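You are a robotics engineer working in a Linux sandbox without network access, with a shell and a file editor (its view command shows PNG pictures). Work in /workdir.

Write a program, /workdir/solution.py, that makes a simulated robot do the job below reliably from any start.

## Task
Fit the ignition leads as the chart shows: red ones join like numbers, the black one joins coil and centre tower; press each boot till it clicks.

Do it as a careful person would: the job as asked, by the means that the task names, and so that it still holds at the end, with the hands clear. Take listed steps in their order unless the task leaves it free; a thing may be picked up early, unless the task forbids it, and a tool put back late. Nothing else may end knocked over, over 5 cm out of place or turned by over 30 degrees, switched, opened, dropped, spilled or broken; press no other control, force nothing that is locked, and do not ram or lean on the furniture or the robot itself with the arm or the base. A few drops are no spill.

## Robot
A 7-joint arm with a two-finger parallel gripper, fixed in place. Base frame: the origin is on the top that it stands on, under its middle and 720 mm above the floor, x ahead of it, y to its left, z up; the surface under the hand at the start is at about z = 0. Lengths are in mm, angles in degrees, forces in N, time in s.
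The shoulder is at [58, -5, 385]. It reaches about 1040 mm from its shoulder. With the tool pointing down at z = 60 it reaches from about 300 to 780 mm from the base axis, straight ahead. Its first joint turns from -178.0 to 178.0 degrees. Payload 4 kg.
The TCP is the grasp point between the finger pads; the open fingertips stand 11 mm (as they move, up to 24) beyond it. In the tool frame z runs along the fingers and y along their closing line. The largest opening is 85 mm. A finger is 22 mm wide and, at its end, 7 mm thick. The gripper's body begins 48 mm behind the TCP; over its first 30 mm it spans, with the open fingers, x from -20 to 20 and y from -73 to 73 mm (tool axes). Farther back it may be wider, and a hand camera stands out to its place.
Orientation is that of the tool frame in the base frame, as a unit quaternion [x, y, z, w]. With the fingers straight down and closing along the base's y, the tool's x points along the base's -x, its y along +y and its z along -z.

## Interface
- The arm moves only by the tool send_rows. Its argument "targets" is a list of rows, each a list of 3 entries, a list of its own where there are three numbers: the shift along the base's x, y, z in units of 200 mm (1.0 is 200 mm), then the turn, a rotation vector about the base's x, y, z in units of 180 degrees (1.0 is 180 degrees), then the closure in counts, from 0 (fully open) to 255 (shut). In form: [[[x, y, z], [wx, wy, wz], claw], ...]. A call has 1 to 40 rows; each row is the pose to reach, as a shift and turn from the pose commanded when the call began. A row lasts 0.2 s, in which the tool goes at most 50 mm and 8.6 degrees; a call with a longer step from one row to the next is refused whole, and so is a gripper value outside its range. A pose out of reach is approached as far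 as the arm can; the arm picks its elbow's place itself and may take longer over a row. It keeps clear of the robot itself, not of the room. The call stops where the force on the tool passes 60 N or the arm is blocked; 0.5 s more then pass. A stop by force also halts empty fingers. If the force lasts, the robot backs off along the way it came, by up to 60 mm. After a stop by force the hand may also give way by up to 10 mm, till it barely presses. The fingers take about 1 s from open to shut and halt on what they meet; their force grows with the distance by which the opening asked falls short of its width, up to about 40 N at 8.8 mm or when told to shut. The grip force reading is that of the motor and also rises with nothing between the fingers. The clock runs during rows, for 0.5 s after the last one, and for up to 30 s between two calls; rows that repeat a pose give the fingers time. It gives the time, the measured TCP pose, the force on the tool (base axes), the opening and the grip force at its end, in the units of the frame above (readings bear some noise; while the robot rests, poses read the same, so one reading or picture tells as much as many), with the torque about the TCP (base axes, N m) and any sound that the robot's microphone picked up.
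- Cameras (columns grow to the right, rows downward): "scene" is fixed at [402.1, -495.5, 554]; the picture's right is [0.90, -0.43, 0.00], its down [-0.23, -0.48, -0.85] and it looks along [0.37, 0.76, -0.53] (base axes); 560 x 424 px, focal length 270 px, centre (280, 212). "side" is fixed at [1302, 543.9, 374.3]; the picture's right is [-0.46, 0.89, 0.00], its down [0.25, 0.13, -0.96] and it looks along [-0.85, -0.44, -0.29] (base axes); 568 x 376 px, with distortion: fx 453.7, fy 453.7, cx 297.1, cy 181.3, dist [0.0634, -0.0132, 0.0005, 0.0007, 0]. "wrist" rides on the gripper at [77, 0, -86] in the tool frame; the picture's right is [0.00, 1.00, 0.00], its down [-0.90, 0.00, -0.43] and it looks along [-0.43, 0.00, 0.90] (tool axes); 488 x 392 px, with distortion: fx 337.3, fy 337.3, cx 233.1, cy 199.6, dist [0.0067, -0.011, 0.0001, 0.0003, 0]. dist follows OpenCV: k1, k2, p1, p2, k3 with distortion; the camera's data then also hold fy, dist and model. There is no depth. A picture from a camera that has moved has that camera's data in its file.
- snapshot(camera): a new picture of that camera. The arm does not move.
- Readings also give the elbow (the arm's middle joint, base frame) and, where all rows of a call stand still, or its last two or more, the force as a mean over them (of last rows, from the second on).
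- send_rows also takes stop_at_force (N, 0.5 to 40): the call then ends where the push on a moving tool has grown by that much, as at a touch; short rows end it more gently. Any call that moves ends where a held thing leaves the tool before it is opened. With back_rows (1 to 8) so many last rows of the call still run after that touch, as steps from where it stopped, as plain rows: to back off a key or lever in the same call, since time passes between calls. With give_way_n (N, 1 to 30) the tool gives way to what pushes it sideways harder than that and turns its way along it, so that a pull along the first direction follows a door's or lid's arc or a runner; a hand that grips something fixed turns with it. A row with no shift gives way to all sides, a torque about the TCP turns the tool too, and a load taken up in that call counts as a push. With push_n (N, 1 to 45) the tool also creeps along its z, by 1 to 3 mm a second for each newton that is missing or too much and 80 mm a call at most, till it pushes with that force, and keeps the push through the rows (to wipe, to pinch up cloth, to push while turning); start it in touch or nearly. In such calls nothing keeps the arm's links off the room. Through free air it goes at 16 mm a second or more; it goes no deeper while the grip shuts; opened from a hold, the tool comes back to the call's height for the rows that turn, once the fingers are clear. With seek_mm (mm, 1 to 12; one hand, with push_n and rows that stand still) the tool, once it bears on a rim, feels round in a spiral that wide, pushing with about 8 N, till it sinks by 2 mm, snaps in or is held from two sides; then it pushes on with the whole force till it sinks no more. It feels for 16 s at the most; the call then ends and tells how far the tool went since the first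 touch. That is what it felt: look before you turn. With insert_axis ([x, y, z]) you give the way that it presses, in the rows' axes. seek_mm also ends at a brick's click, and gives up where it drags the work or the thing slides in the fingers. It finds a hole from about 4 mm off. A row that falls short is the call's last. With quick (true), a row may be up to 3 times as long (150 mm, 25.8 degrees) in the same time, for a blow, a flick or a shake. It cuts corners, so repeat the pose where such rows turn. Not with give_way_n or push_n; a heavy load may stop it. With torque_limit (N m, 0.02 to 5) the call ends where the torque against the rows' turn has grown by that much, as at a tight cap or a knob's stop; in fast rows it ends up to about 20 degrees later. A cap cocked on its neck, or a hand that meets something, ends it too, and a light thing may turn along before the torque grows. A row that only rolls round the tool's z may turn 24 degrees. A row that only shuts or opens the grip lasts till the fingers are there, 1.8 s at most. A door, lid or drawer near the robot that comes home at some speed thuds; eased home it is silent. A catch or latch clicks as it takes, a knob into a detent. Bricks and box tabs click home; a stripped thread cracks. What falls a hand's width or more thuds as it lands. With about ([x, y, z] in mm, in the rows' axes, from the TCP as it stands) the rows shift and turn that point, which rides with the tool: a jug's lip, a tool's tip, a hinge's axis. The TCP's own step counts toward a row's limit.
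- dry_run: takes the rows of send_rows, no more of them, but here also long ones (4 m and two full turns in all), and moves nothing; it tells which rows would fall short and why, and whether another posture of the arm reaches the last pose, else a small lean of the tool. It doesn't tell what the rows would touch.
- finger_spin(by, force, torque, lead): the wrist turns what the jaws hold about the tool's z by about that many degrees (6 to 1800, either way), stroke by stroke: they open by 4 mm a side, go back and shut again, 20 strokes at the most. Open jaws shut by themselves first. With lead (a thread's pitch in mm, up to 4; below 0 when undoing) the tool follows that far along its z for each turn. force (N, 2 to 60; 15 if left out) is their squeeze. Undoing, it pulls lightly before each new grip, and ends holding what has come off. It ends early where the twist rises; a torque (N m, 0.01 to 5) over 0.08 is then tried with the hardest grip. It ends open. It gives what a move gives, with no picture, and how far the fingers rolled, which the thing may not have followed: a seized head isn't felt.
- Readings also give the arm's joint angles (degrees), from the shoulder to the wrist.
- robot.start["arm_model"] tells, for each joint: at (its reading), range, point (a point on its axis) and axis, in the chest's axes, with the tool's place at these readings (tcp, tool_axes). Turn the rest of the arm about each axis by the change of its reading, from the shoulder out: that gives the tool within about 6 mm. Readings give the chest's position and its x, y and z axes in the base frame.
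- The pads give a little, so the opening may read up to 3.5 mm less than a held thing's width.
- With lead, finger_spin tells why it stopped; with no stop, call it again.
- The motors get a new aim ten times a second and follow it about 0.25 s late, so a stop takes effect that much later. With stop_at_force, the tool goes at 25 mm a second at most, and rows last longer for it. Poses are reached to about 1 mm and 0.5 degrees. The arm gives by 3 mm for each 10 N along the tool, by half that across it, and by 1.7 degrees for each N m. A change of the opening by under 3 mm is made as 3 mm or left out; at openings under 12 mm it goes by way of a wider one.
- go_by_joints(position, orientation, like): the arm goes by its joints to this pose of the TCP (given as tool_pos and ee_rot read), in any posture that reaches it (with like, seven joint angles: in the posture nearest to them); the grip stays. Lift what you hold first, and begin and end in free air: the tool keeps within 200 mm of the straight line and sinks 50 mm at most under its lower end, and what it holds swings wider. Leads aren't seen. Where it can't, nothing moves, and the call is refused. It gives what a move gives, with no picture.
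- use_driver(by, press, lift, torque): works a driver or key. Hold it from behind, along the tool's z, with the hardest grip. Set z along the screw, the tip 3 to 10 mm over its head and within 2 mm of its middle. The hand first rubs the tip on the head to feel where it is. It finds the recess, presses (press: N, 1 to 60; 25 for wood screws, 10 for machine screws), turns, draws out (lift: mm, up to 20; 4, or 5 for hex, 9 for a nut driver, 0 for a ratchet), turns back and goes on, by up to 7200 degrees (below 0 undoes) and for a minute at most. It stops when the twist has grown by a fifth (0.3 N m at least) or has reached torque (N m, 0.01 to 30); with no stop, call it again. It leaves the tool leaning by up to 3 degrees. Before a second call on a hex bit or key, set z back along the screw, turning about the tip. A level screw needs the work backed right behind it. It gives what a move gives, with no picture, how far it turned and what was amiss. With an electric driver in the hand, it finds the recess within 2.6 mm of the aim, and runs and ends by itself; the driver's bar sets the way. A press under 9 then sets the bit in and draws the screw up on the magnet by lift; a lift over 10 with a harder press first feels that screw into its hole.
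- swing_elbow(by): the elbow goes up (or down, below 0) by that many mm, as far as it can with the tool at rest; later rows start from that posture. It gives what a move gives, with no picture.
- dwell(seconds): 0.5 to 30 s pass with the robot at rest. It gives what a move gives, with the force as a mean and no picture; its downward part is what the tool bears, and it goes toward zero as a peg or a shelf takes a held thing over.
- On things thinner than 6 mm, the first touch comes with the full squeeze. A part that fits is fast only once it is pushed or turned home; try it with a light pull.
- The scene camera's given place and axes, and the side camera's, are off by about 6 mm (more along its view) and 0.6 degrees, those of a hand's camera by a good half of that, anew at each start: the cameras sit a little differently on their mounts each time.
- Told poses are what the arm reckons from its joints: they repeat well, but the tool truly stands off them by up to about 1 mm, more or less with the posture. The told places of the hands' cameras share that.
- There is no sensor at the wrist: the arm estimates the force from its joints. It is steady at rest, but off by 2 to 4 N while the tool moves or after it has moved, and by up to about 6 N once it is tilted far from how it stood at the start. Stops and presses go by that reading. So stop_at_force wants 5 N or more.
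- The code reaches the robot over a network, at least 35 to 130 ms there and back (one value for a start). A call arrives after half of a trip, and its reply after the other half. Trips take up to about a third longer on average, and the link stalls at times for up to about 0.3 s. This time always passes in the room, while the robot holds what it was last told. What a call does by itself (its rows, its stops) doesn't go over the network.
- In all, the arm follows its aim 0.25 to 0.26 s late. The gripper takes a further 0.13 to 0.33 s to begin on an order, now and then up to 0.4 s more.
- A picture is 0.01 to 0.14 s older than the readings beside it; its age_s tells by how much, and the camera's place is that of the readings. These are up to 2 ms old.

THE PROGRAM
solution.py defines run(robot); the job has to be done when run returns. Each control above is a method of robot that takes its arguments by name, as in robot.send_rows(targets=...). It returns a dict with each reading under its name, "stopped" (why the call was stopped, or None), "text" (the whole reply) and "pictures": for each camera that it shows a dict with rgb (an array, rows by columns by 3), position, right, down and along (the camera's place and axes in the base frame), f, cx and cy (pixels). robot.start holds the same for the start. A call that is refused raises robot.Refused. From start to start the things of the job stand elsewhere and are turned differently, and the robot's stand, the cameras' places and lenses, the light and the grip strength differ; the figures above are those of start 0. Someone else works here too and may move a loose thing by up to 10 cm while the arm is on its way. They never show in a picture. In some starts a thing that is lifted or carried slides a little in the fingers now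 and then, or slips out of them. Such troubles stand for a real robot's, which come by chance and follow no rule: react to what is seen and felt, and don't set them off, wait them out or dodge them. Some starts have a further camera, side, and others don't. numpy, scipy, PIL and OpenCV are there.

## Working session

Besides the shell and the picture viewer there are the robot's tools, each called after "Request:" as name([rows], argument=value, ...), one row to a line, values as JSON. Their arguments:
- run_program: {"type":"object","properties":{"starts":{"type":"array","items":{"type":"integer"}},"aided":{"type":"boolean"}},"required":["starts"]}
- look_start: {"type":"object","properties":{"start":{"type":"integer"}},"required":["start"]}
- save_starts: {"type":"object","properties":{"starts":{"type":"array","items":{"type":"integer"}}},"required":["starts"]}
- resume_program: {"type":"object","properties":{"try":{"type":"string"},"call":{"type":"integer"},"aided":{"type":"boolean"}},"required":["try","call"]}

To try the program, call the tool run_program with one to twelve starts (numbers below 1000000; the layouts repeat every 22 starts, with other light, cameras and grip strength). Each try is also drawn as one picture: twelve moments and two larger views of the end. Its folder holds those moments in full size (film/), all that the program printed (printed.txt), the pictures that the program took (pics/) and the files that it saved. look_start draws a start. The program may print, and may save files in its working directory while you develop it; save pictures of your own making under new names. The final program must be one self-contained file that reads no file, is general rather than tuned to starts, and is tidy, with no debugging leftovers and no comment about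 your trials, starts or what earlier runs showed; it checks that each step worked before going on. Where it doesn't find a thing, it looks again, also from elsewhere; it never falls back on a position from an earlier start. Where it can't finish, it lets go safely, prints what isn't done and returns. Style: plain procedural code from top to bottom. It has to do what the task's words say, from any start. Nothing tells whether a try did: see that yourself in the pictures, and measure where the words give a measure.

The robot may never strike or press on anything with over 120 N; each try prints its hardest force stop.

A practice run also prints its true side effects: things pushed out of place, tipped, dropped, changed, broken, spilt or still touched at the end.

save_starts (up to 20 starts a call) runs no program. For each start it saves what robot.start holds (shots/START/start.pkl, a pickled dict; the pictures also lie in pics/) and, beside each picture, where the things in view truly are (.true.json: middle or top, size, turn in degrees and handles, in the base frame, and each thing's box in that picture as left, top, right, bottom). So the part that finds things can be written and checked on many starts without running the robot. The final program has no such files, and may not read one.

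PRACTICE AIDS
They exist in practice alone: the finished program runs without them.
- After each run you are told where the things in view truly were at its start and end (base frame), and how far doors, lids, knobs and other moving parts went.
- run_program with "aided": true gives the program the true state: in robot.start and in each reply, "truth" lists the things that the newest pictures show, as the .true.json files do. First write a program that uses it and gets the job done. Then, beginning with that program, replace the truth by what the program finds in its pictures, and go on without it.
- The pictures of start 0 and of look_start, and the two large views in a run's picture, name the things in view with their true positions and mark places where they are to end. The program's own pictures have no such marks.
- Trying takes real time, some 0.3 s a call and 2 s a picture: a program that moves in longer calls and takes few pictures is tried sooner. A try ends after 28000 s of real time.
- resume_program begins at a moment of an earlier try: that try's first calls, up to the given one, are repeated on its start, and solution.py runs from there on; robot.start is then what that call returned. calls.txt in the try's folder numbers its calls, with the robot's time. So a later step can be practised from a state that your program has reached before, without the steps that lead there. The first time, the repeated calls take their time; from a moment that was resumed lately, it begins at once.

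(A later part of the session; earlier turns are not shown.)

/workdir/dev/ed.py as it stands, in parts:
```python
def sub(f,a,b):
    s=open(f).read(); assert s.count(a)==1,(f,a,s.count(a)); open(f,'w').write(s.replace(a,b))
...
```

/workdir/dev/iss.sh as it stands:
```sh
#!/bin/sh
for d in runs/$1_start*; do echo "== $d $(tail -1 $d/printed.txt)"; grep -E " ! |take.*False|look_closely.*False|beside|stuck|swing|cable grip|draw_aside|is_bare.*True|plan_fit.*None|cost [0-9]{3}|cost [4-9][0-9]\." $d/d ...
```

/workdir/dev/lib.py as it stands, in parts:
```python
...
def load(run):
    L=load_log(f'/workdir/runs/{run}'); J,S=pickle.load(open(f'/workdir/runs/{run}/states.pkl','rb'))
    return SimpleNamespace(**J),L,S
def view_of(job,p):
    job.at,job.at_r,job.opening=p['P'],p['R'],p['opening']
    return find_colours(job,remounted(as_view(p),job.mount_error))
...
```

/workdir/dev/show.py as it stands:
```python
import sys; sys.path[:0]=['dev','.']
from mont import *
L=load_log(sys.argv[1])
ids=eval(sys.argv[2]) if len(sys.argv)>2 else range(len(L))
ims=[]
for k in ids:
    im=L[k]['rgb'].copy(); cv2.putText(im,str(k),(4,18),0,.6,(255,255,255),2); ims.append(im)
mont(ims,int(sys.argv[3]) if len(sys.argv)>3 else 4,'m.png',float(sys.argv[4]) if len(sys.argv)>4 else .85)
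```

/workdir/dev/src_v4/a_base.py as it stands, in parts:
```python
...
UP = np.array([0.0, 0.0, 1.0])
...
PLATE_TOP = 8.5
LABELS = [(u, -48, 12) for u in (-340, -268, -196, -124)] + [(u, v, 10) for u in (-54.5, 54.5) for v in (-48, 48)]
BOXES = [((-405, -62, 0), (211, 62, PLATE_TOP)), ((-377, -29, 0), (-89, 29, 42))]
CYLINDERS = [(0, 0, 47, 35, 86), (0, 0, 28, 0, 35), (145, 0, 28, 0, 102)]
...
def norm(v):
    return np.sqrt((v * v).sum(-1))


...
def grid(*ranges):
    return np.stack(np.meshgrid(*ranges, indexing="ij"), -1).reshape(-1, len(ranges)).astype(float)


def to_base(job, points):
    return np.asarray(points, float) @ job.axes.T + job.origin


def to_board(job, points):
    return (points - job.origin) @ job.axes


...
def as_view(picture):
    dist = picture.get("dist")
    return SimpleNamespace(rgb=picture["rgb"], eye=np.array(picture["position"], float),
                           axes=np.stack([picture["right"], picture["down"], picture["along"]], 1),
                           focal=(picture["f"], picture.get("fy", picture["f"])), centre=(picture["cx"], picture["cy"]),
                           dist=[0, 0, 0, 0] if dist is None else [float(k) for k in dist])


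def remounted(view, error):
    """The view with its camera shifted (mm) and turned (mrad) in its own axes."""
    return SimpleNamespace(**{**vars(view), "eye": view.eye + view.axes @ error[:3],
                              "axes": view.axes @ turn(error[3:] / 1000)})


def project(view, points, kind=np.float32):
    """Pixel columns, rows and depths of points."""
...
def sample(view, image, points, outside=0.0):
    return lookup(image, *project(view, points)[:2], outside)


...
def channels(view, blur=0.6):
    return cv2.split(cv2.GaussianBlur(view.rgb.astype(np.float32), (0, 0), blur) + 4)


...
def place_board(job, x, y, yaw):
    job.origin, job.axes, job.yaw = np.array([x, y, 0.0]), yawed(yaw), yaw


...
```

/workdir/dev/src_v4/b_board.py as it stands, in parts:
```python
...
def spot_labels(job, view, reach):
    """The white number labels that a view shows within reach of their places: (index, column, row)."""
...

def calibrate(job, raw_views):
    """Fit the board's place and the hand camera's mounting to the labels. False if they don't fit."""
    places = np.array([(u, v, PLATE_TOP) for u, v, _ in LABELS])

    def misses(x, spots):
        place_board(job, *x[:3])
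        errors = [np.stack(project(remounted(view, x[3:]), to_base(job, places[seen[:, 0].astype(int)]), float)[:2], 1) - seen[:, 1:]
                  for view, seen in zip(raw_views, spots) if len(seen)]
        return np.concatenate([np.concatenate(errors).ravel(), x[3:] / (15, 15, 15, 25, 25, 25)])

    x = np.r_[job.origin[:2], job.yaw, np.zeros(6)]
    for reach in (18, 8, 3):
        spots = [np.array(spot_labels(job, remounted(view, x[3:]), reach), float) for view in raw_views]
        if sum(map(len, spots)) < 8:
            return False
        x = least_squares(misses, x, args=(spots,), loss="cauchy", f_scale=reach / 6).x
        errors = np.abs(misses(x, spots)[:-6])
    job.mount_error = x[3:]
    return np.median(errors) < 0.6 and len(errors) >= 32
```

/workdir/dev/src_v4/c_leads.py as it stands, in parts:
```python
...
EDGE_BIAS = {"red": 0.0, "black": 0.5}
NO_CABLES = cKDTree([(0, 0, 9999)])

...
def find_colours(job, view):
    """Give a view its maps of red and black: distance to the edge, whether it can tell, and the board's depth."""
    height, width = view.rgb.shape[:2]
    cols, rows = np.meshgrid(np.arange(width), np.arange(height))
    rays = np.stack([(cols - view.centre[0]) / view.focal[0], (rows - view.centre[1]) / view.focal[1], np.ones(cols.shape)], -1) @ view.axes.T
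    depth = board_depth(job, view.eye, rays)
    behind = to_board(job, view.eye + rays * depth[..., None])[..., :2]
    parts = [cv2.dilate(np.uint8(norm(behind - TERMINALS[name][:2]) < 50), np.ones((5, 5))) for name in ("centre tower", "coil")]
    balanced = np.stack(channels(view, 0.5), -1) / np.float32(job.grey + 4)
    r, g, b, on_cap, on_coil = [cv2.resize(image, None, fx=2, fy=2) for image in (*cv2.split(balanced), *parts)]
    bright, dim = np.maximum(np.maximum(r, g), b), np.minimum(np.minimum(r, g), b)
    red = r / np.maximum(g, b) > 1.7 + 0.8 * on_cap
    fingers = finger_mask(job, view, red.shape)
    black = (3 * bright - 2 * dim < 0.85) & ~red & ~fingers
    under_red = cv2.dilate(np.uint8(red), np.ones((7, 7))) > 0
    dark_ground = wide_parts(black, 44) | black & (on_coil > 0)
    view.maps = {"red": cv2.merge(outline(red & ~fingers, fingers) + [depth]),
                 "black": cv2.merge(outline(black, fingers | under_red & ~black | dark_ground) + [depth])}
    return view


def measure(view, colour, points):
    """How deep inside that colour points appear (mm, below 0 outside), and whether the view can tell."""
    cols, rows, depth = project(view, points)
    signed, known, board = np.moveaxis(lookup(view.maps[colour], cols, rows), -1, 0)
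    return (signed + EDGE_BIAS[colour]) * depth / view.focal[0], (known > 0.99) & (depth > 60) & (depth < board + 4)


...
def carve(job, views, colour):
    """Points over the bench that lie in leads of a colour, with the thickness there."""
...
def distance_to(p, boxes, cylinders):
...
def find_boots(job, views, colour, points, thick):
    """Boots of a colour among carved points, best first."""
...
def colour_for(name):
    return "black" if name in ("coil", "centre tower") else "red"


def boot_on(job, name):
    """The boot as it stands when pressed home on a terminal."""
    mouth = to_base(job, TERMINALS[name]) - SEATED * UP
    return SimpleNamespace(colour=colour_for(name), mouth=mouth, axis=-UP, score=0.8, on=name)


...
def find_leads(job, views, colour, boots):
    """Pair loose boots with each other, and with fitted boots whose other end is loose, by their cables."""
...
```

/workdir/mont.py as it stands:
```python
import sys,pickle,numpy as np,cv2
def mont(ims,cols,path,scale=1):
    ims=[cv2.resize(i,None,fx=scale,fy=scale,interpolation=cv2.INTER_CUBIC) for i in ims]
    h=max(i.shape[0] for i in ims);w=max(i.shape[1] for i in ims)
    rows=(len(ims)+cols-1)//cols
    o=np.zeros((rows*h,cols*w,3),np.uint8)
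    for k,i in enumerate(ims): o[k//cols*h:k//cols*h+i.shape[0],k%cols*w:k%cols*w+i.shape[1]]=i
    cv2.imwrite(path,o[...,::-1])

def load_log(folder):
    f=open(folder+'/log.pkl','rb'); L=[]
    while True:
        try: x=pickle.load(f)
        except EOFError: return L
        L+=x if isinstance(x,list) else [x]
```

View /workdir/m.png

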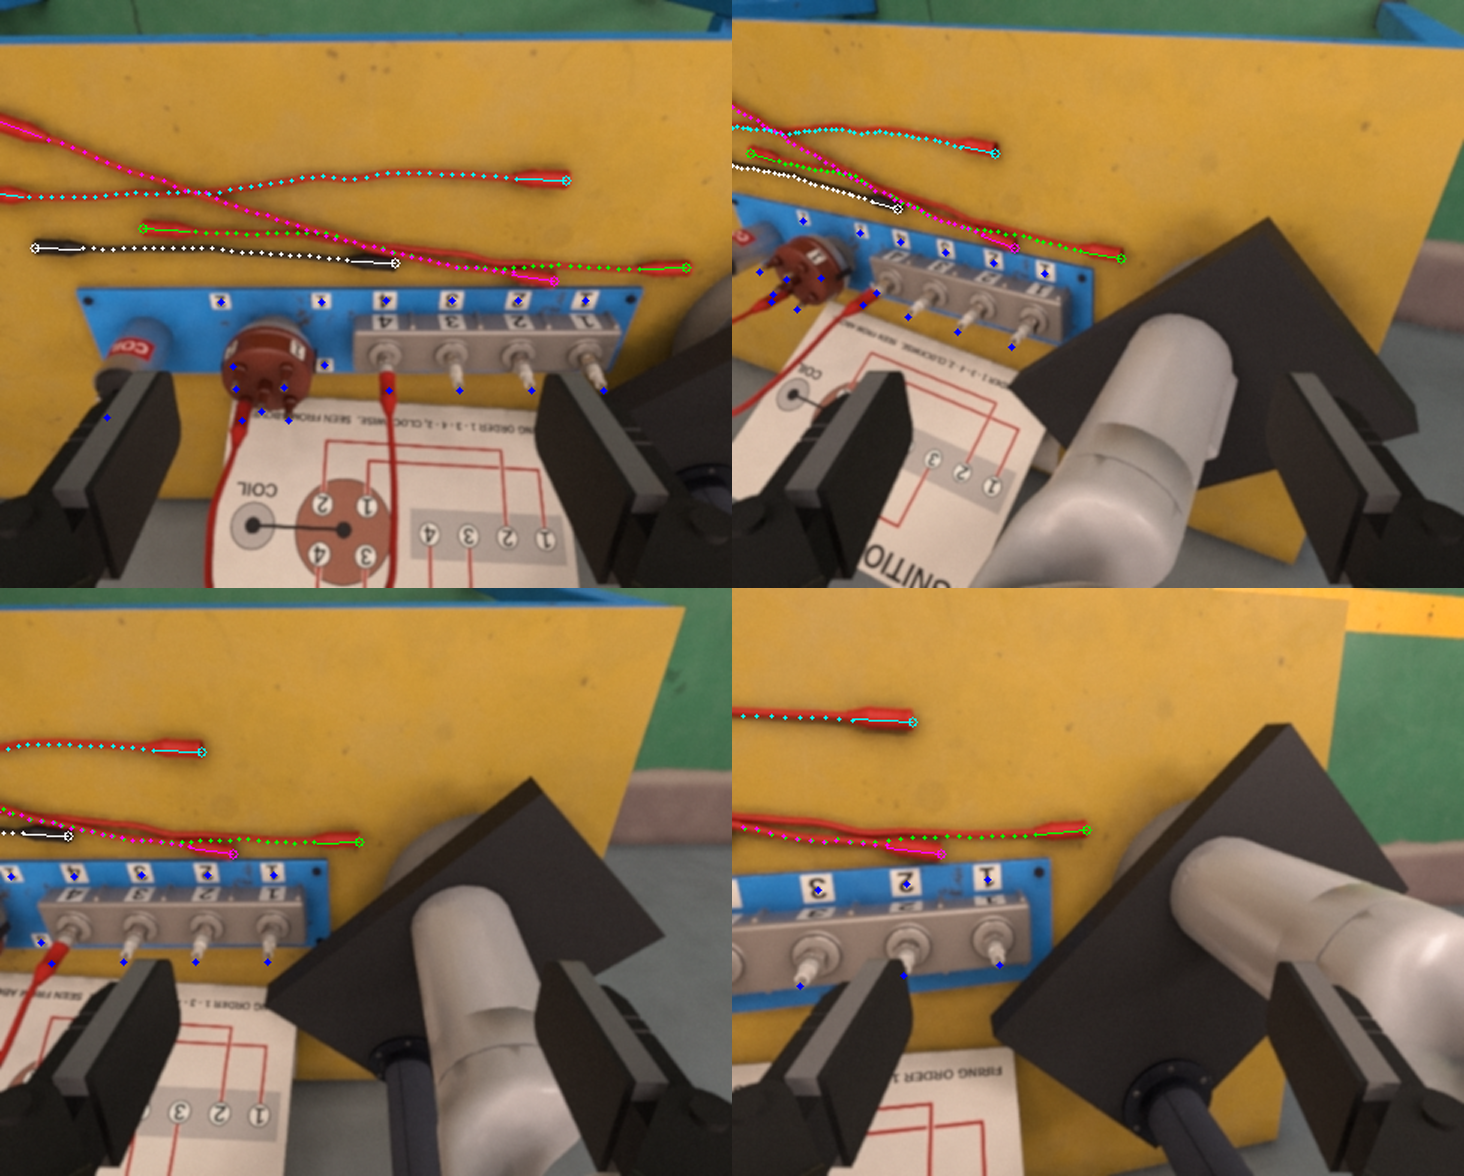

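```bash
cd /workdir && grep -vE "^        red|joint 4 at" runs/019_start34/dev.txt | sed 's/; the commanded pose.*got//' | cut -c1-190 | sed -n 1,110p
```

```text
  28.9 calibrate [pic 6, cpu 0.6] True [ 430.8 -107.     0. ] 179.95 [-2.  -0.8 -2.1  1.4  4.   0.2]
  40.6 read_scene [pic 10, cpu 4.1] scene 0 high 293
        black 126  0.91 [203. -90.   8.] z0.00 |  0.53 [-155.  -37.   13.] z-0.08
  40.6 plan_fit [pic 10, cpu 0.9] plug 4 mouth [152. -64.  13.] slant 45 roll -24 depth 6.5 open 30 head 110 trail -139 e0 long 0 grasp 0.7 cost 21.1
  55.6 look_closely [pic 12, cpu 0.3] True score 0.88 moved [-0.1 -0.3  2.6] open 30 err [ 1.5 -0.3 -1.9] tilt 89 true 88
  64.5 take [pic 12, cpu 0.0] True w 17.6 miss [0.  0.  0.1] held [ 9.2  0.  33.8] 44.9
  73.7   above [pic 13]  w 16.4 true-model centre [ 2.9 -0.3 -0.6] tilt 3
  83.1 press [pic 13, cpu 0.0] home 3.6:0,0,0 7.0:0,0,2 9.1:-1,0,6 12.2:-1,1,7 13.9:-1,1,13 18.7:-1,-1,9*
 103.4 read_scene [pic 17, cpu 3.3] scene 1 high 593
 103.4 plan_fit [pic 17, cpu 0.2] tower 4 mouth [-429. -243.    7.] slant 45 roll 36 depth 6.5 open 30 head 50 trail -171 e0 long 0 grasp 0.8 cost 10.2
 119.3 look_closely [pic 20, cpu 0.4] True score 0.92 moved [ 0.9  1.1 -0.8] open 30 err [ 1.2 -1.9  0.1] tilt 52 true 53
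 125.5 take [pic 20, cpu 0.0] True w 17.2 miss [ 0.2 -0.1 -0.2] held [ 9.2  0.  33.9] 45.0
 133.3   above [pic 21]  w 16.8 true-model centre [ 0.1 -0.3  0.5] tilt 1
 142.6 press [pic 21, cpu 0.0] home 3.0:1,-1,-1 6.9:0,0,1 9.3:0,1,2 12.9:0,3,4 14.4:-1,1,10 19.1:-1,1,9*
 162.0 read_scene [pic 25, cpu 3.7] scene 2 high 641
 162.0 plan_fit [pic 25, cpu 0.7] plug 3 mouth [-495.  -75.    8.] slant 45 roll 0 depth 6.5 open 30 head 80 trail -28 e0 long 0 grasp 0.0 cost 5.0
 179.0 look_closely [pic 28, cpu 0.3] True score 0.94 moved [-0.4  1.2  0. ] open 30 err [-0.1 -1.3  0.5] tilt 90 true 90
 183.7 take [pic 28, cpu 0.0] True w 16.8 miss [0.2 0.9 0.7] held [ 8.9 -0.  33.2] 45.0
 193.4   above [pic 29]  w 16.8 true-model centre [-0.1 -0.7 -0.4] tilt 1
 204.0 press [pic 29, cpu 0.0] home 3.1:-1,0,0 6.5:-2,1,2 9.3:-4,1,3 12.8:-3,1,3 13.7:-4,2,8 15.3:-4,1,13 20.2:-2,2,11*
 224.3 read_scene [pic 33, cpu 3.2] scene 3 high 843
        black 223  0.63 [212. -48.  16.] z-0.12 |  0.54 [-149.  -47.   12.] z-0.04
 224.3 plan_fit [pic 33, cpu 0.2] tower 3 mouth [ 113. -171.    5.] slant 35 roll -34 depth 6.5 open 30 head 60 trail -172 e0 long 0 grasp 5.8 cost 15.8
 238.2 look_closely [pic 36, cpu 0.4] True score 0.89 moved [-0.2 -0.3 -0.2] open 30 err [ 0.7 -1.  -0. ] tilt 38 true 38
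 244.6   ! stopped in row 2: the held thing left the tool; the commanded pose is now the measured one [] [ 2.1 -0.4  1.5] [42.1 69.  19.4 95.1 -2.6 61.6 72.5] [  95.2 -177.8   32. ]
 244.6 take [pic 36, cpu 0.0] False w 0.0 miss [0.5 0.5 0.9] held [13.1 -0.  33.9] 35.1
 250.6 put_back [pic 36, cpu 0.0] 
 264.7 read_scene [pic 40, cpu 3.9] scene 4 high 916
 264.7 plan_fit [pic 40, cpu 0.3] tower 3 mouth [ 121. -157.    6.] slant 55 roll -26 depth 6.5 open 30 head 50 trail -172 e0 long 0 grasp 2.3 cost 14.5
 279.6 look_closely [pic 43, cpu 0.4] True score 0.95 moved [-0.1 -0.3 -0.2] open 30 err [ 1.4 -0.5 -0.6] tilt 46 true 47
 284.5 take [pic 43, cpu 0.0] True w 18.1 miss [ 0.8 -0.4  0.2] held [ 4.8  0.  35.1] 55.0
 291.5   above [pic 44]  w 18.1 true-model centre [ 0.8 -0.4  0.6] tilt 1
 300.8 press [pic 44, cpu 0.0] home 2.0:0,1,0 5.9:0,0,1 8.5:-1,3,5 12.5:-1,1,8 13.6:-1,0,13 17.7:-1,2,12*
 323.1 read_scene [pic 48, cpu 2.7] scene 5 high 1116
 336.6 read_scene [pic 51, cpu 4.5] scene 6 high 1261
        black 310  0.70 [ 99. 164. 131.] z-0.69
 336.6 plan_fit [pic 51, cpu 0.4] centre tower mouth [ 99. 164. 131.] slant 55 roll -9 depth 4.5 open 30 head 100 trail -165 e0 long 0 grasp 1238.3 cost 1617.6
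 350.6 read_scene [pic 55, cpu 2.8] scene 7 high 1025
 363.5 read_scene [pic 58, cpu 4.5] scene 8 high 1295
        black 306  0.74 [ 99. 164. 132.] z-0.68
 363.5 plan_fit [pic 58, cpu 0.3] centre tower mouth [ 99. 164. 132.] slant 55 roll 17 depth 4.5 open 30 head 100 trail -165 e0 long 0 grasp 1113.4 cost 1204.2
 377.0 read_scene [pic 62, cpu 2.8] scene 9 high 1203
        black 250  0.60 [212. -48.  16.] z-0.07 |  0.52 [-149.  -47.   11.] z-0.08
 377.0 plan_fit [pic 62, cpu 0.7] centre tower mouth [-149.  -47.   11.] slant 35 roll 24 depth 4.5 open 30 head 90 trail -145 e0 long 0 grasp 53.9 cost 73.3
 389.2 read_scene [pic 65, cpu 3.8] scene 10 high 1187
        black 229  0.57 [212. -48.  17.] z-0.10 |  0.55 [-149.  -47.   12.] z-0.07
 389.2 plan_fit [pic 65, cpu 0.4] centre tower mouth [-149.  -47.   12.] slant 25 roll 24 depth 4.5 open 30 head 70 trail -165 e0 long 0 grasp 35.6 cost 42.1
 405.9 look_closely [pic 68, cpu 0.4] True score 0.75 moved [1.9 2.3 3.8] open 30 err [ 0.5 -1.  -0.7] tilt 89 true 90
 410.9   ! stopped in row 3: the force on the tool changed by as much as was asked [] [ 1.8  0.2 -1.1] [ 40.   65.6  39.8 119.2  15.4 -13.4 -39.1] [-127.   -64.9   41.1]
 410.9 take [pic 68, cpu 0.0] False w 30.0 miss [ 4.7 -2.2 -6.9] held [ 4.8  0.  35.1] 55.0
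 416.4 put_back [pic 68, cpu 0.0] 
 428.5 read_scene [pic 72, cpu 2.4] scene 11 high 1183
 441.9 read_scene [pic 75, cpu 3.8] scene 12 high 1218
        black 315  0.65 [ 99. 166. 130.] z-0.61
 441.9 plan_fit [pic 75, cpu 0.3] centre tower mouth [ 99. 166. 130.] slant 55 roll 10 depth 4.5 open 30 head 100 trail -165 e0 long 0 grasp 2262.2 cost 2532.9
 455.1 read_scene [pic 79, cpu 3.2] scene 13 high 1197
 468.4 read_scene [pic 82, cpu 3.7] scene 14 high 1332
        black 300  0.48 [-148.  -46.    9.] z-0.22 |  0.46 [212. -48.  15.] z-0.13
 468.4 plan_fit [pic 82, cpu 0.8] centre tower mouth [-148.  -46.    9.] slant 25 roll 23 depth 4.5 open 30 head 70 trail -165 e0 long 0 grasp 53.5 cost 58.5
 481.3 read_scene [pic 86, cpu 3.4] scene 15 high 1269
        black 297  0.60 [212. -49.  17.] z-0.08 |  0.53 [-121.  -44.    2.] z-0.96
 481.3 plan_fit [pic 86, cpu 0.5] centre tower mouth [-121.  -44.    2.] slant 55 roll -12 depth 6.5 open 30 head 80 trail -165 e0 long 0 grasp 39.8 cost 39.9
 493.9 read_scene [pic 89, cpu 4.9] scene 16 high 1144
        black 222  0.62 [212. -48.  16.] z-0.11 |  0.53 [-148.  -47.   10.] z-0.19
 493.9 plan_fit [pic 89, cpu 0.5] centre tower mouth [-148.  -47.   10.] slant 25 roll 24 depth 4.5 open 30 head 70 trail -165 e0 long 0 grasp 48.1 cost 53.2
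 513.0 look_closely [pic 92, cpu 0.4] True score 0.79 moved [1.8 2.1 5.3] open 30 err [-0.4 -1.4 -0.8] tilt 90 true 90
 518.0   ! stopped in row 4: the force on the tool changed by as much as was asked [] [-0.2  0.2 -2.7] [ 38.7  65.3  37.6 118.8   7.3 -12.6 -30.3] [-125.7  -64.4   37. ]
 522.1 draw_aside [pic 92, cpu 0.0] [-0.1 -1.  -0. ]
 524.8 take [pic 92, cpu 0.0] True w 14.8 miss [ 0.7 -1.2 -0.8] held [13.1 -0.  30.3] 24.9
 525.7   ! stopped in row 3: the held thing left the tool; the commanded pose is now the measured one [] [ 0.5 -0.9 -2.4] [ 41.   59.1  38.6 119.4   7.5  -6.8 -29. ] [-125.9  -79.6   76.1]
 529.0 put_back [pic 92, cpu 0.0] 
 542.1 read_scene [pic 96, cpu 2.8] scene 17 high 1114
        black 61  0.83 [-149.  -71.    8.] z0.00 |  0.76 [213. -70.   8.] z0.00
 542.1 plan_fit [pic 96, cpu 0.5] centre tower mouth [-149.  -71.    8.] slant 25 roll 12 depth 4.5 open 23 head 120 trail -165 e1 long 0 grasp 32.9 cost 45.4
 556.0 read_scene [pic 99, cpu 3.6] scene 18 high 883
        black 62  0.83 [-150.  -71.    8.] z0.00 |  0.74 [213. -70.   8.] z0.00
 556.0 plan_fit [pic 99, cpu 0.4] centre tower mouth [-150.  -71.    8.] slant 25 roll 12 depth 4.5 open 23 head 70 trail -165 e0 long 0 grasp 32.4 cost 44.9
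 571.9 look_closely [pic 102, cpu 0.4] True score 0.85 moved [0.2 0.7 0. ] open 23 err [ 0.7 -1.4  0.5] tilt 90 true 90
 576.5 take [pic 102, cpu 0.0] True w 18.1 miss [ 1.1  0.6 -2.3] held [13.4  0.  31.5] 25.1
 598.3   above [pic 103]  w 17.6 true-model centre [ 0.1 -0.   0.1] tilt 7
 608.7 press [pic 103, cpu 0.0] home 3.0:0,0,0 7.3:0,0,0 9.5:2,-1,2 12.9:2,0,6 14.3:0,1,11 16.1:1,2,15 19.7:0,3,16*
 638.9 read_scene [pic 107, cpu 2.2] scene 19 high 1670
        black -341 centre tower 0.80 [  0.   0. 102.] z-1.00 |  0.76 [-230.  -10.  116.] z-0.75
 638.9 plan_fit [pic 107, cpu 0.2] coil mouth [-230.  -10.  116.] slant 45 roll 29 depth 6.5 open 30 head 70 trail 180 e0 long 0 grasp 1.4 cost 5.1
 652.6 look_closely [pic 110, cpu 0.4] True score 0.84 moved [ 0.4 -0.3 -1.9] open 23 err [ 0.5 -1.1 -0.6] tilt 40 true 39
 658.6 take [pic 110, cpu 0.0] True w 18.1 miss [ 0.4  0.2 -0.3] held [ 8.8 -0.  34.3] 45.0
 665.5   above [pic 111]  w 18.1 true-model centre [ 1.4 -0.1 -0.8] tilt 1
 674.5 press [pic 111, cpu 0.0] home 2.8:1,0,0 6.3:0,1,2 9.4:-1,2,4 12.8:-1,0,5 14.5:0,1,12 19.1:0,0,12*
 694.0 is_bare [pic 115, cpu 0.0] coil None
 694.0 read_scene [pic 115, cpu 2.3] scene 20 high 1349
 694.0 plan_fit [pic 115, cpu 0.4] plug 2 mouth [-328. -186.    8.] slant 45 roll 0 depth 6.5 open 30 head 90 trail -20 e0 long 0 grasp 0.0 cost 0.4
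 709.1 look_closely [pic 118, cpu 0.4] True score 0.92 moved [-0.8  0.8  0. ] open 30 err [-0.1 -1.3  0.5] tilt 90 true 90
 713.8 take [pic 118, cpu 0.0] True w 16.4 miss [ 0.3 -0.3 -0.1] held [ 8.7  0.  34. ] 45.2
 723.4   above [pic 119]  w 16.8 true-model centre [ 0.9 -0.5 -0.3] tilt 1
 734.1 press [pic 119, cpu 0.0] home 3.2:0,1,0 6.9:-1,2,2 9.3:-3,3,3 12.8:-2,1,5 13.4:-3,1,9 14.5:-5,2,13 19.7:-1,1,11*
 754.8 is_bare [pic 123, cpu 0.0] coil None
 754.8 read_scene [pic 123, cpu 2.2] scene 21 high 1714
 754.8 plan_fit [pic 123, cpu 0.2] tower 2 mouth [  79. -141.    6.] slant 35 roll -26 depth 6.5 open 30 head 100 trail 175 e0 long 0 grasp 1.4 cost 2.6
 767.9 look_closely [pic 126, cpu 0.4] True score 0.90 moved [-0.4  1.2  0.1] open 30 err [ 0.5 -1.1 -0.4] tilt 50 true 50
 772.4 take [pic 126, cpu 0.0] True w 17.2 miss [-0.5 -0.1 -0. ] held [13.3  0.  31.6] 34.7
 779.2   above [pic 127]  w 17.2 true-model centre [0.6 0.3 0.4] tilt 1
 788.4 press [pic 127, cpu 0.0] home 3.3:0,0,0 6.7:-2,0,0 9.7:0,0,4 13.3:0,0,8 14.8:0,1,14 18.8:0,1,14*
 808.8 is_bare [pic 131, cpu 0.0] coil None
 808.8 read_scene [pic 131, cpu 1.6] scene 22 high 1995
 808.8 plan_fit [pic 131, cpu 0.4] plug 1 mouth [-248. -260.    8.] slant 35 roll 0 depth 6.5 open 30 head 100 trail -18 e0 long 0 grasp 1.0 cost 1.3
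 823.3 look_closely [pic 134, cpu 0.4] True score 0.91 moved [-0.3  0.5 -0. ] open 30 err [ 0.2 -1.6  0.5] tilt 90 true 90
 828.0 take [pic 134, cpu 0.0] True w 16.8 miss [-0.6 -0.1  0. ] held [13.6 -0.  31.5] 34.8
 838.1   above [pic 135]  w 16.8 true-model centre [-0.5  0.2 -0.5] tilt 1
 849.9 press [pic 135, cpu 0.0] home 3.4:0,1,0 6.5:-4,2,4 9.1:-5,2,6 13.2:-1,1,5 14.3:-1,2,7 15.4:-5,1,12 16.4:-4,1,16 21.3:-3,1,15*
 870.7 is_bare [pic 139, cpu 0.0] coil None
```

```bash
cd /workdir && python dev/show.py runs/019_start34 "[7,8,9,10,45,46,47,48,49,50,51,68]" 4 0.8
```

```text
(no output)
```

View /workdir/m.png

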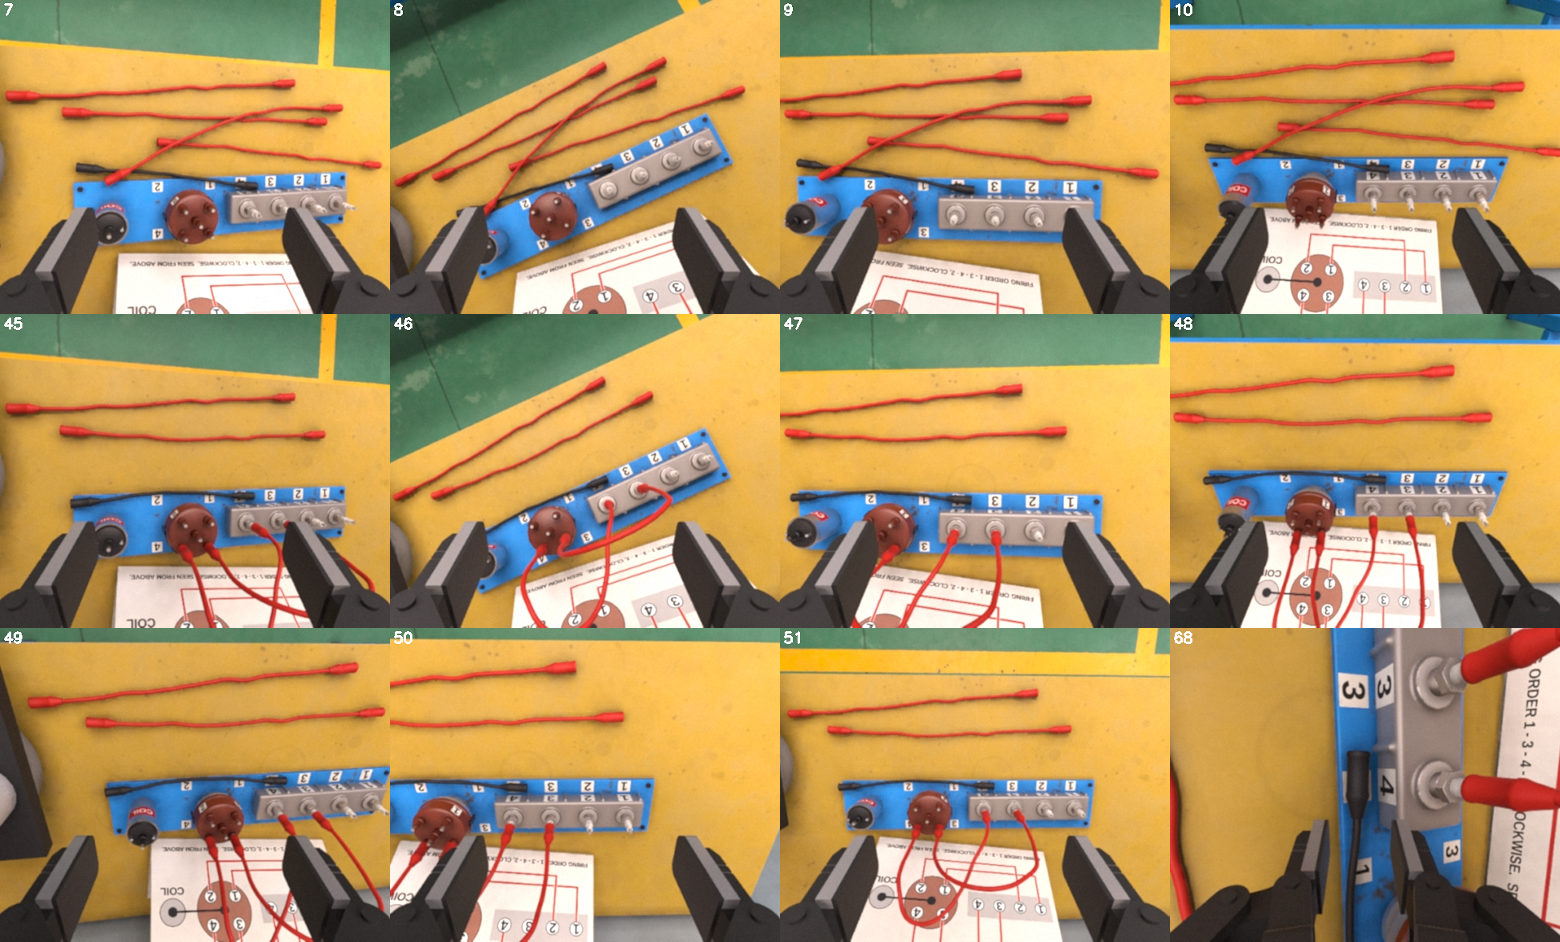

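```bash
cd /workdir/dev && cat > t23.py <<'EOF'
from lib import *
job,L,S=load(sys.argv[1]); ims=[]; job.fitted=set()
c0=eval(sys.argv[3])
for k in eval(sys.argv[2]):
    v=view_of(job,L[k]); im=cv2.resize(v.rgb,None,fx=4,fy=4,interpolation=cv2.INTER_CUBIC)
    m=cv2.resize(v.maps[sys.argv[4] if len(sys.argv)>4 else 'black'],None,fx=4,fy=4)
    e=cv2.morphologyEx(np.uint8(m[...,0]>-0.5),cv2.MORPH_GRADIENT,np.ones((2,2)))>0
    im[e]=(0,255,0); im[m[...,1]<0.99]//=2; im[m[...,1]<0.99]+=np.uint8((80,0,80))
    c,r,_=project(v,to_base(job,np.array([c0],float))); x,y=int(4*c[0]),int(4*r[0])
    im=cv2.copyMakeBorder(im,900,900,900,900,cv2.BORDER_CONSTANT)
    ims.append(im[y+900-110:y+900+110,x+900-700:x+900+700])
mont(ims,1,'/workdir/m.png',1)
EOF
export OMP_NUM_THREADS=1 OPENBLAS_NUM_THREADS=1; python t23.py 019_start34 "[45,47,48,49,51]" "(30,-45,16)"
```

```text
(no output)
```

View /workdir/m.png

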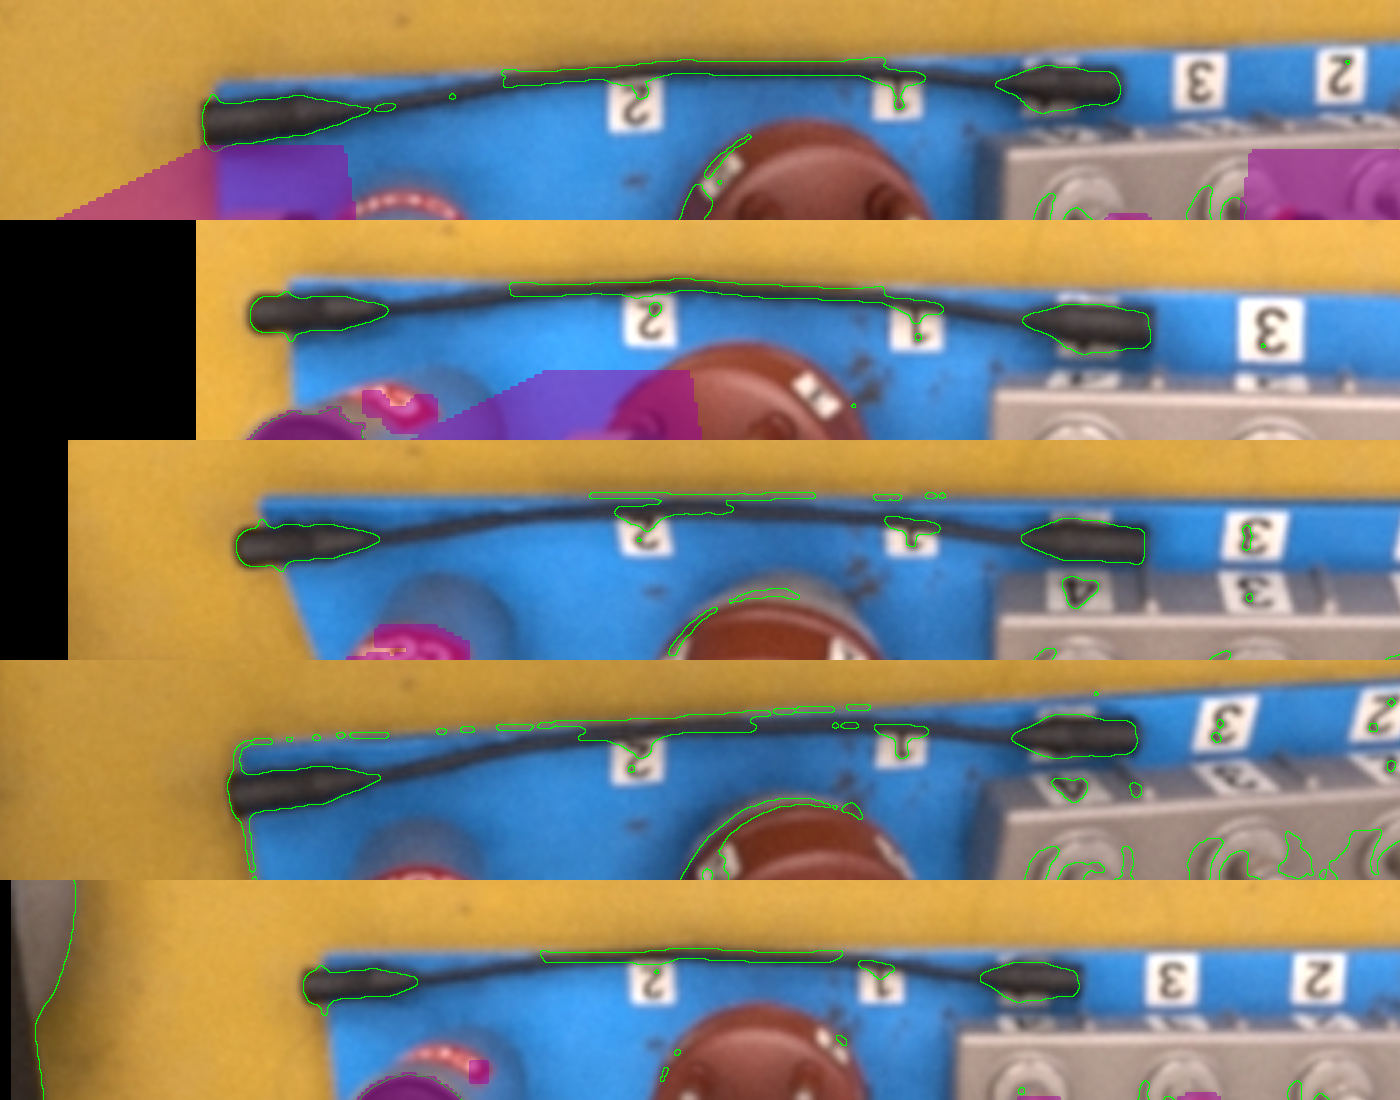

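```bash
cd /workdir/dev && cat > t24.py <<'EOF'
from lib import *
import os
np.set_printoptions(precision=2)
for run in sorted(os.listdir('/workdir/runs')):
    if run[:3] not in ('019','017'): continue
    job,L,S=load(run); SS=[x for x in S if x['kind']=='scene']
    pts=to_base(job,np.concatenate([grid(np.arange(-395,200,5),np.arange(-56,57,4),[PLATE_TOP])]))
    b=to_board(job,pts); ok=np.ones(len(b),bool)
    for u,v,h in LABELS: ok&=np.maximum(abs(b[:,0]-u),abs(b[:,1]-v))>h+4
    ok&=distance_to(b+(0,0,10),BOXES[1:],CYLINDERS)>3
    pts=pts[ok]; out=[]
    for k in SS[-1]['ids'][:4]:
        v=view_of(job,L[k]); bal=np.stack(channels(v,.5),-1)/np.float32(job.grey+4)
        _,known=measure(v,'red',pts); c=sample(v,bal,pts[known]); c=c[c[:,2]>1.5*c[:,0]]
        out.append(c)
    c=np.concatenate(out); print(run,job.grey,np.percentile(c[:,2],(1,5,50,95)),np.median(c,0))
EOF
export OMP_NUM_THREADS=1 OPENBLAS_NUM_THREADS=1; python t24.py
```

```text
017_start0 [117.38 101.03  91.7 ] [0.55 0.91 1.53 1.85] [0.36 0.93 1.53]
017_start13 [158.34 142.08 131.37] [0.57 0.92 1.47 1.71] [0.36 0.91 1.47]
017_start14 [119.7  100.42  94.14] [0.67 0.97 1.55 1.89] [0.37 0.94 1.55]
017_start16 [132.67 115.92 109.5 ] [0.58 0.93 1.53 1.82] [0.37 0.94 1.53]
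017_start17 [143.41 133.62 130.5 ] [0.6  0.93 1.44 1.72] [0.35 0.89 1.44]
017_start18 [150.48 126.17 112.74] [0.6  0.91 1.44 1.78] [0.35 0.87 1.44]
017_start21 [161.46 141.32 130.47] [0.6  0.92 1.49 1.8 ] [0.37 0.92 1.49]
017_start3 [133.28 114.23 115.62] [0.61 0.95 1.55 1.85] [0.38 0.96 1.55]
017_start5 [127.94 111.99 104.19] [0.62 0.96 1.56 1.87] [0.37 0.95 1.56]
017_start8 [175.12 152.38 140.98] [0.53 0.8  1.3  1.62] [0.34 0.81 1.3 ]
017_start9 [158.84 138.94 135.28] [0.55 0.9  1.42 1.65] [0.35 0.89 1.42]
019_start24 [133.92 123.86 121.01] [0.56 0.9  1.41 1.67] [0.33 0.86 1.41]
019_start26 [151.43 129.35 119.49] [0.61 0.93 1.48 1.8 ] [0.36 0.91 1.48]
019_start29 [163.39 144.   131.51] [0.52 0.89 1.35 1.6 ] [0.34 0.84 1.35]
019_start34 [178.55 155.69 144.93] [0.58 0.88 1.47 1.73] [0.37 0.91 1.47]
019_start37 [163.77 146.56 134.79] [0.6  0.97 1.51 1.75] [0.37 0.94 1.51]
019_start40 [137.47 118.97 105.62] [0.62 0.95 1.47 1.76] [0.35 0.89 1.47]
019_start42 [158.76 143.62 128.18] [0.66 0.96 1.48 1.79] [0.37 0.92 1.48]
019_start43 [140.54 118.59 105.  ] [0.64 0.92 1.5  1.78] [0.37 0.91 1.5 ]
019_start56 [132.67 115.41 102.01] [0.53 0.83 1.46 1.83] [0.34 0.88 1.46]
019_start62 [134.18 115.73 109.89] [0.55 0.91 1.51 1.78] [0.36 0.93 1.51]
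019_start64 [159.44 147.38 144.  ] [0.65 0.96 1.42 1.63] [0.34 0.88 1.42]
019_start67 [126.2  112.47 113.89] [0.59 0.96 1.5  1.88] [0.36 0.92 1.5 ]
```

```bash
cd /workdir/dev && cat > t25.py <<'EOF'
from lib import *
job,L,S=load('019_start34')
for t in L[45]['truth']: print({k:v for k,v in t.items() if k in('name','centre','tilt','size','turn')})
EOF
export OMP_NUM_THREADS=1 OPENBLAS_NUM_THREADS=1; python t25.py; ls; cat ed.py
```

```text
{'name': 'red ignition lead', 'centre': [398.0, 132.0, 4.0]}
{'name': 'red lead boot', 'centre': [649.0, 155.0, 8.0], 'size': [18.0, 18.0, 50.0], 'tilt': 90}
{'name': 'red lead boot', 'centre': [147.0, 109.0, 8.0], 'size': [18.0, 18.0, 50.0], 'tilt': 90}
{'name': 'red ignition lead', 'centre': [462.0, -159.0, 220.0]}
{'name': 'red lead boot', 'centre': [407.0, -129.0, 119.0], 'size': [18.0, 18.0, 50.0], 'tilt': 1}
{'name': 'red lead boot', 'centre': [554.0, -106.0, 99.0], 'size': [18.0, 18.0, 50.0], 'tilt': 3}
{'name': 'red ignition lead', 'centre': [480.0, 68.0, 4.0]}
{'name': 'red lead boot', 'centre': [732.0, 77.0, 8.0], 'size': [18.0, 18.0, 50.0], 'tilt': 90}
{'name': 'red lead boot', 'centre': [228.0, 73.0, 8.0], 'size': [18.0, 18.0, 50.0], 'tilt': 90}
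{'name': 'red ignition lead', 'centre': [543.0, -126.0, 237.0]}
{'name': 'red lead boot', 'centre': [626.0, -106.0, 99.0], 'size': [18.0, 18.0, 50.0], 'tilt': 0}
{'name': 'red lead boot', 'centre': [453.0, -129.0, 120.0], 'size': [18.0, 18.0, 50.0], 'tilt': 1}
{'name': 'black ignition lead', 'centre': [399.0, -48.0, 14.0]}
{'name': 'black lead boot', 'centre': [556.0, -55.0, 16.0], 'size': [18.0, 18.0, 50.0], 'tilt': 90}
{'name': 'black lead boot', 'centre': [243.0, -55.0, 20.0], 'size': [18.0, 18.0, 50.0], 'tilt': 94}
board0.pkl
coarse.pkl
e2.py
e3.py
e4.py
e5.py
ed.py
hook.py
iss.sh
kin.py
layouts.py
lib.py
mkres.py
show.py
src_v1
src_v2
src_v3
src_v4
survey1.py
t1.py
t10.py
t11.py
t12.py
t13.py
t14.py
t15.py
t16.py
t17.py
t18.py
t19.py
t2.py
t20.py
t21.py
t22.py
t23.py
t24.py
t25.py
t3.py
t4.py
t5.py
t6.py
t7.py
t8.py
t9.py
v1.py
x1.py
x2.py
def sub(f,a,b):
    s=open(f).read(); assert s.count(a)==1,(f,a,s.count(a)); open(f,'w').write(s.replace(a,b))
def between(f,a,b,new):
    s=open(f).read(); i=s.index(a); j=s.index(b,i) if b else len(s); open(f,'w').write(s[:i]+new+s[j:])
A,B,C,D,E,H=['/workdir/'+x for x in ('src/a_base.py','src/b_board.py','src/c_leads.py','src/d_plan.py','src/e_work.py','dev/hook.py')]
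```

```bash
cd /workdir && cat > /tmp/e.py <<'EOF'
exec(open('dev/ed.py').read())
sub(C,'''    bright, dim = np.maximum(np.maximum(r, g), b), np.minimum(np.minimum(r, g), b)
''','''    blue = np.maximum(b - r, 0) * TINT
    bright, dim = np.maximum(np.maximum(r, g - blue / 2), b - blue), np.minimum(np.minimum(r, g), b)
''')
sub(C,'NO_CABLES =','TINT = 0.6\nNO_CABLES =')
open(B,'a').write('''

def registered(job, view):
    """The view, turned a little so that the labels in it lie where they are known to be."""
    seen = np.array(spot_labels(job, view, 6), float)
    if len(seen) < 3:
        return view

    def misses(x):
        return np.r_[label_errors(job, remounted(view, np.r_[0, 0, 0, x]), seen).ravel(), x / 8]

    return remounted(view, np.r_[0, 0, 0, least_squares(misses, np.zeros(3), loss="soft_l1", f_scale=0.4).x])
''')
sub(B,'''def calibrate(job, raw_views):''','''def label_errors(job, view, seen):
    """How many pixels the labels seen lie from where the view should show them."""
    places = np.array([(u, v, PLATE_TOP) for u, v, _ in LABELS])[seen[:, 0].astype(int)]
    return np.stack(project(view, to_base(job, places), float)[:2], 1) - seen[:, 1:]


def calibrate(job, raw_views):''')
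sub(B,'''    places = np.array([(u, v, PLATE_TOP) for u, v, _ in LABELS])

    def misses(x, spots):
        place_board(job, *x[:3])
        errors = [np.stack(project(remounted(view, x[3:]), to_base(job, places[seen[:, 0].astype(int)]), float)[:2], 1) - seen[:, 1:]
                  for view, seen in zip(raw_views, spots) if len(seen)]
''','''    def misses(x, spots):
        place_board(job, *x[:3])
        errors = [label_errors(job, remounted(view, x[3:]), seen) for view, seen in zip(raw_views, spots) if len(seen)]
''')
EOF
python /tmp/e.py; cd dev; cat > t26.py <<'EOF'
from lib import *
import os, lib
tint=float(sys.argv[1]); reg=int(sys.argv[2]); colour=sys.argv[3]; lib.TINT=tint
def vo(job,p):
    job.at,job.at_r,job.opening=p['P'],p['R'],p['opening']
    v=remounted(as_view(p),job.mount_error)
    return find_colours(job,registered(job,v) if reg else v)
res=[]
for run in sorted(os.listdir('/workdir/runs')):
    if run[:3] not in ('019','017'): continue
    job,L,S=load(run); SS=[x for x in S if x['kind']=='scene']
    for k,s in enumerate(SS):
        job.fitted=set(s['fitted'])
        if colour=='black' and {'coil','centre tower'}<=job.fitted: continue
        if colour=='black' and k and not {'tower 3','plug 3'}<=job.fitted: continue
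        if colour=='red' and k%3 and len(s['ids'])<5: continue
        V=[vo(job,L[i]) for i in s['ids']]
        T={}
        for i in s['ids']:
            for t in L[i]['truth'] or []:
                if t['name']==colour+' lead boot':
                    c=np.array(t['centre'])
                    if all(norm(c-o)>12 for o in T.values()): T[len(T)]=c
        standing=np.array([boot_on(job,name).mouth+20*UP for name in job.fitted if colour_for(name)==colour]+[(0,0,9999)])
        T=[c for c in T.values() if norm(standing-c).min()>14]
        points,thick=carve(job,V,colour)
        boots=[b for b in find_boots(job,V,colour,points,thick) if norm(standing-b.mouth+20*b.axis).min()>25]
        leads=find_leads(job,V,colour,boots[:14])
        E=[e for l in leads for e in l.ends if not e.on]
        d=np.array([[norm(e.mouth-25*e.axis-c) for c in T]+[999] for e in E]+[[999]*(len(T)+1)])
        res.append(dict(run=run,k=k,n=len(V),err=d[:,:-1].min(0),phantom=int((d[:-1].min(1)>12).sum()),score=[e.score for e in E],cost=[l.cost for l in leads if not l.ends[0].on],high=int(((points[:,2]>40)&(thick>1.5)).sum())))
pickle.dump(res,open(f'/tmp/b_{colour}_{tint}_{reg}.pkl','wb'))
err=np.concatenate([r['err'] for r in res])
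print(sys.argv[1:],'scenes',len(res),'boots',len(err),'missed',(err>12).sum(),'>5',(err>5).sum(),'median %.2f'%np.median(err),'phantom',sum(r['phantom'] for r in res),'score %.3f'%np.mean(sum([r['score'] for r in res],[])),'cost %.0f'%np.mean(sum([r['cost'] for r in res],[])),'high %.0f'%np.mean([r['high'] for r in res]))
print([(r['run'][4:],r['k'],r['err'].round().tolist(),r['phantom']) for r in res if r['phantom'] or (r['err']>12).any()])
EOF
export OMP_NUM_THREADS=1 OPENBLAS_NUM_THREADS=1; (time python t26.py 0 0 black) > /tmp/o1 2>&1 & (python t26.py 0.6 0 black) > /tmp/o2 2>&1; wait; cat /tmp/o1 /tmp/o2
```

```text
['0', '0', 'black'] scenes 100 boots 167 missed 15 >5 22 median 1.69 phantom 4 score 0.820 cost 68 high 2020
[('start18', 4, [1.0, 14.0], 1), ('start34', 5, [999, 999], 0), ('start34', 6, [327.0, 253.0], 1), ('start34', 7, [999, 999], 0), ('start34', 8, [329.0, 251.0], 1), ('start34', 11, [999, 999], 0), ('start34', 12, [327.0, 250.0], 1), ('start34', 13, [999, 999], 0)]

real	2m18.313s
user	2m14.769s
sys	0m1.363s
['0.6', '0', 'black'] scenes 100 boots 167 missed 7 >5 9 median 1.75 phantom 6 score 0.836 cost 37 high 2200
[('start18', 4, [1.0, 14.0], 1), ('start18', 5, [1.0, 13.0], 1), ('start18', 6, [2.0, 20.0], 1), ('start18', 7, [1.0, 17.0], 1), ('start40', 0, [1.0, 14.0], 1), ('start56', 6, [327.0, 288.0], 1)]
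```

```bash
cd /workdir/dev; export OMP_NUM_THREADS=1 OPENBLAS_NUM_THREADS=1; (python t26.py 0.45 1 black) > /tmp/o1 2>&1 & (python t26.py 0.6 1 black) > /tmp/o2 2>&1; wait; cat /tmp/o1 /tmp/o2; grep -E "read_scene|black" ../runs/017_start18/dev.txt | sed -n 7,18p;  grep -E "read_scene|black" ../runs/019_start56/dev.txt | sed -n 6,20p
```

```text
['0.45', '1', 'black'] scenes 100 boots 167 missed 3 >5 10 median 1.73 phantom 3 score 0.850 cost 30 high 2160
[('start18', 0, [1.0, 13.0], 1), ('start18', 4, [1.0, 14.0], 1), ('start40', 0, [1.0, 14.0], 1)]
['0.6', '1', 'black'] scenes 100 boots 167 missed 3 >5 11 median 1.70 phantom 3 score 0.842 cost 31 high 2230
[('start18', 4, [1.0, 14.0], 1), ('start56', 6, [456.0, 183.0], 2)]
 215.3 read_scene [pic 33, cpu 2.4] scene 3 high 733
        black 35  0.88 [-171. -103.    8.] z0.00 |  0.87 [190. -89.   8.] z-0.38
 272.9 read_scene [pic 41, cpu 1.6] scene 4 high 868
        black 69  0.88 [-171. -103.    8.] z0.00 |  0.80 [188. -89.   7.] z-0.59
 314.1 read_scene [pic 48, cpu 2.6] scene 5 high 828
        black 34  0.89 [-171. -103.    8.] z0.00 |  0.87 [190. -89.   8.] z-0.35
 360.1 read_scene [pic 55, cpu 2.6] scene 6 high 836
        black 188  0.83 [-170.  -79.    8.] z0.00 |  0.53 [158. -92.  31.] z0.68
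 373.3 read_scene [pic 58, cpu 3.5] scene 7 high 749
        black 138  0.85 [-170.  -79.    8.] z0.00 |  0.48 [186. -90.  17.] z0.80
 415.6 read_scene [pic 65, cpu 2.7] scene 8 high 840
        black 20  0.91 [-171.  -88.    8.] z0.00 |  0.85 [192. -97.   8.] z0.00
        black 88  0.93 [203. -90.   8.] z0.00 |  0.62 [-155.  -38.   15.] z0.04
 181.9 read_scene [pic 28, cpu 3.3] scene 3 high 1160
        black 66  0.95 [204. -90.   8.] z0.00 |  0.62 [-156.  -38.   13.] z0.01
 247.6 read_scene [pic 36, cpu 3.4] scene 4 high 1314
        black 174  0.96 [203. -90.   8.] z0.00 |  0.54 [-149.  -40.    9.] z-0.98
 308.1 read_scene [pic 44, cpu 2.6] scene 5 high 1260
        black 78  0.96 [203. -90.   8.] z0.00 |  0.62 [-157.  -37.   12.] z-0.06
 320.4 read_scene [pic 47, cpu 6.2] scene 6 high 17134
        black 96  0.90 [203. -90.   8.] z0.00 |  0.61 [-157.  -38.   14.] z0.01
 394.2 read_scene [pic 54, cpu 2.7] scene 7 high 2025
        black -355 centre tower 0.80 [  0.   0. 102.] z-1.00 |  0.82 [-224.  -12.  103.] z-0.78
 453.8 read_scene [pic 62, cpu 2.4] scene 8 high 1434
 521.0 read_scene [pic 70, cpu 2.4] scene 9 high 1817
 535.1 read_scene [pic 73, cpu 3.8] scene 10 high 2771
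 548.0 read_scene [pic 77, cpu 2.2] scene 11 high 2031
```

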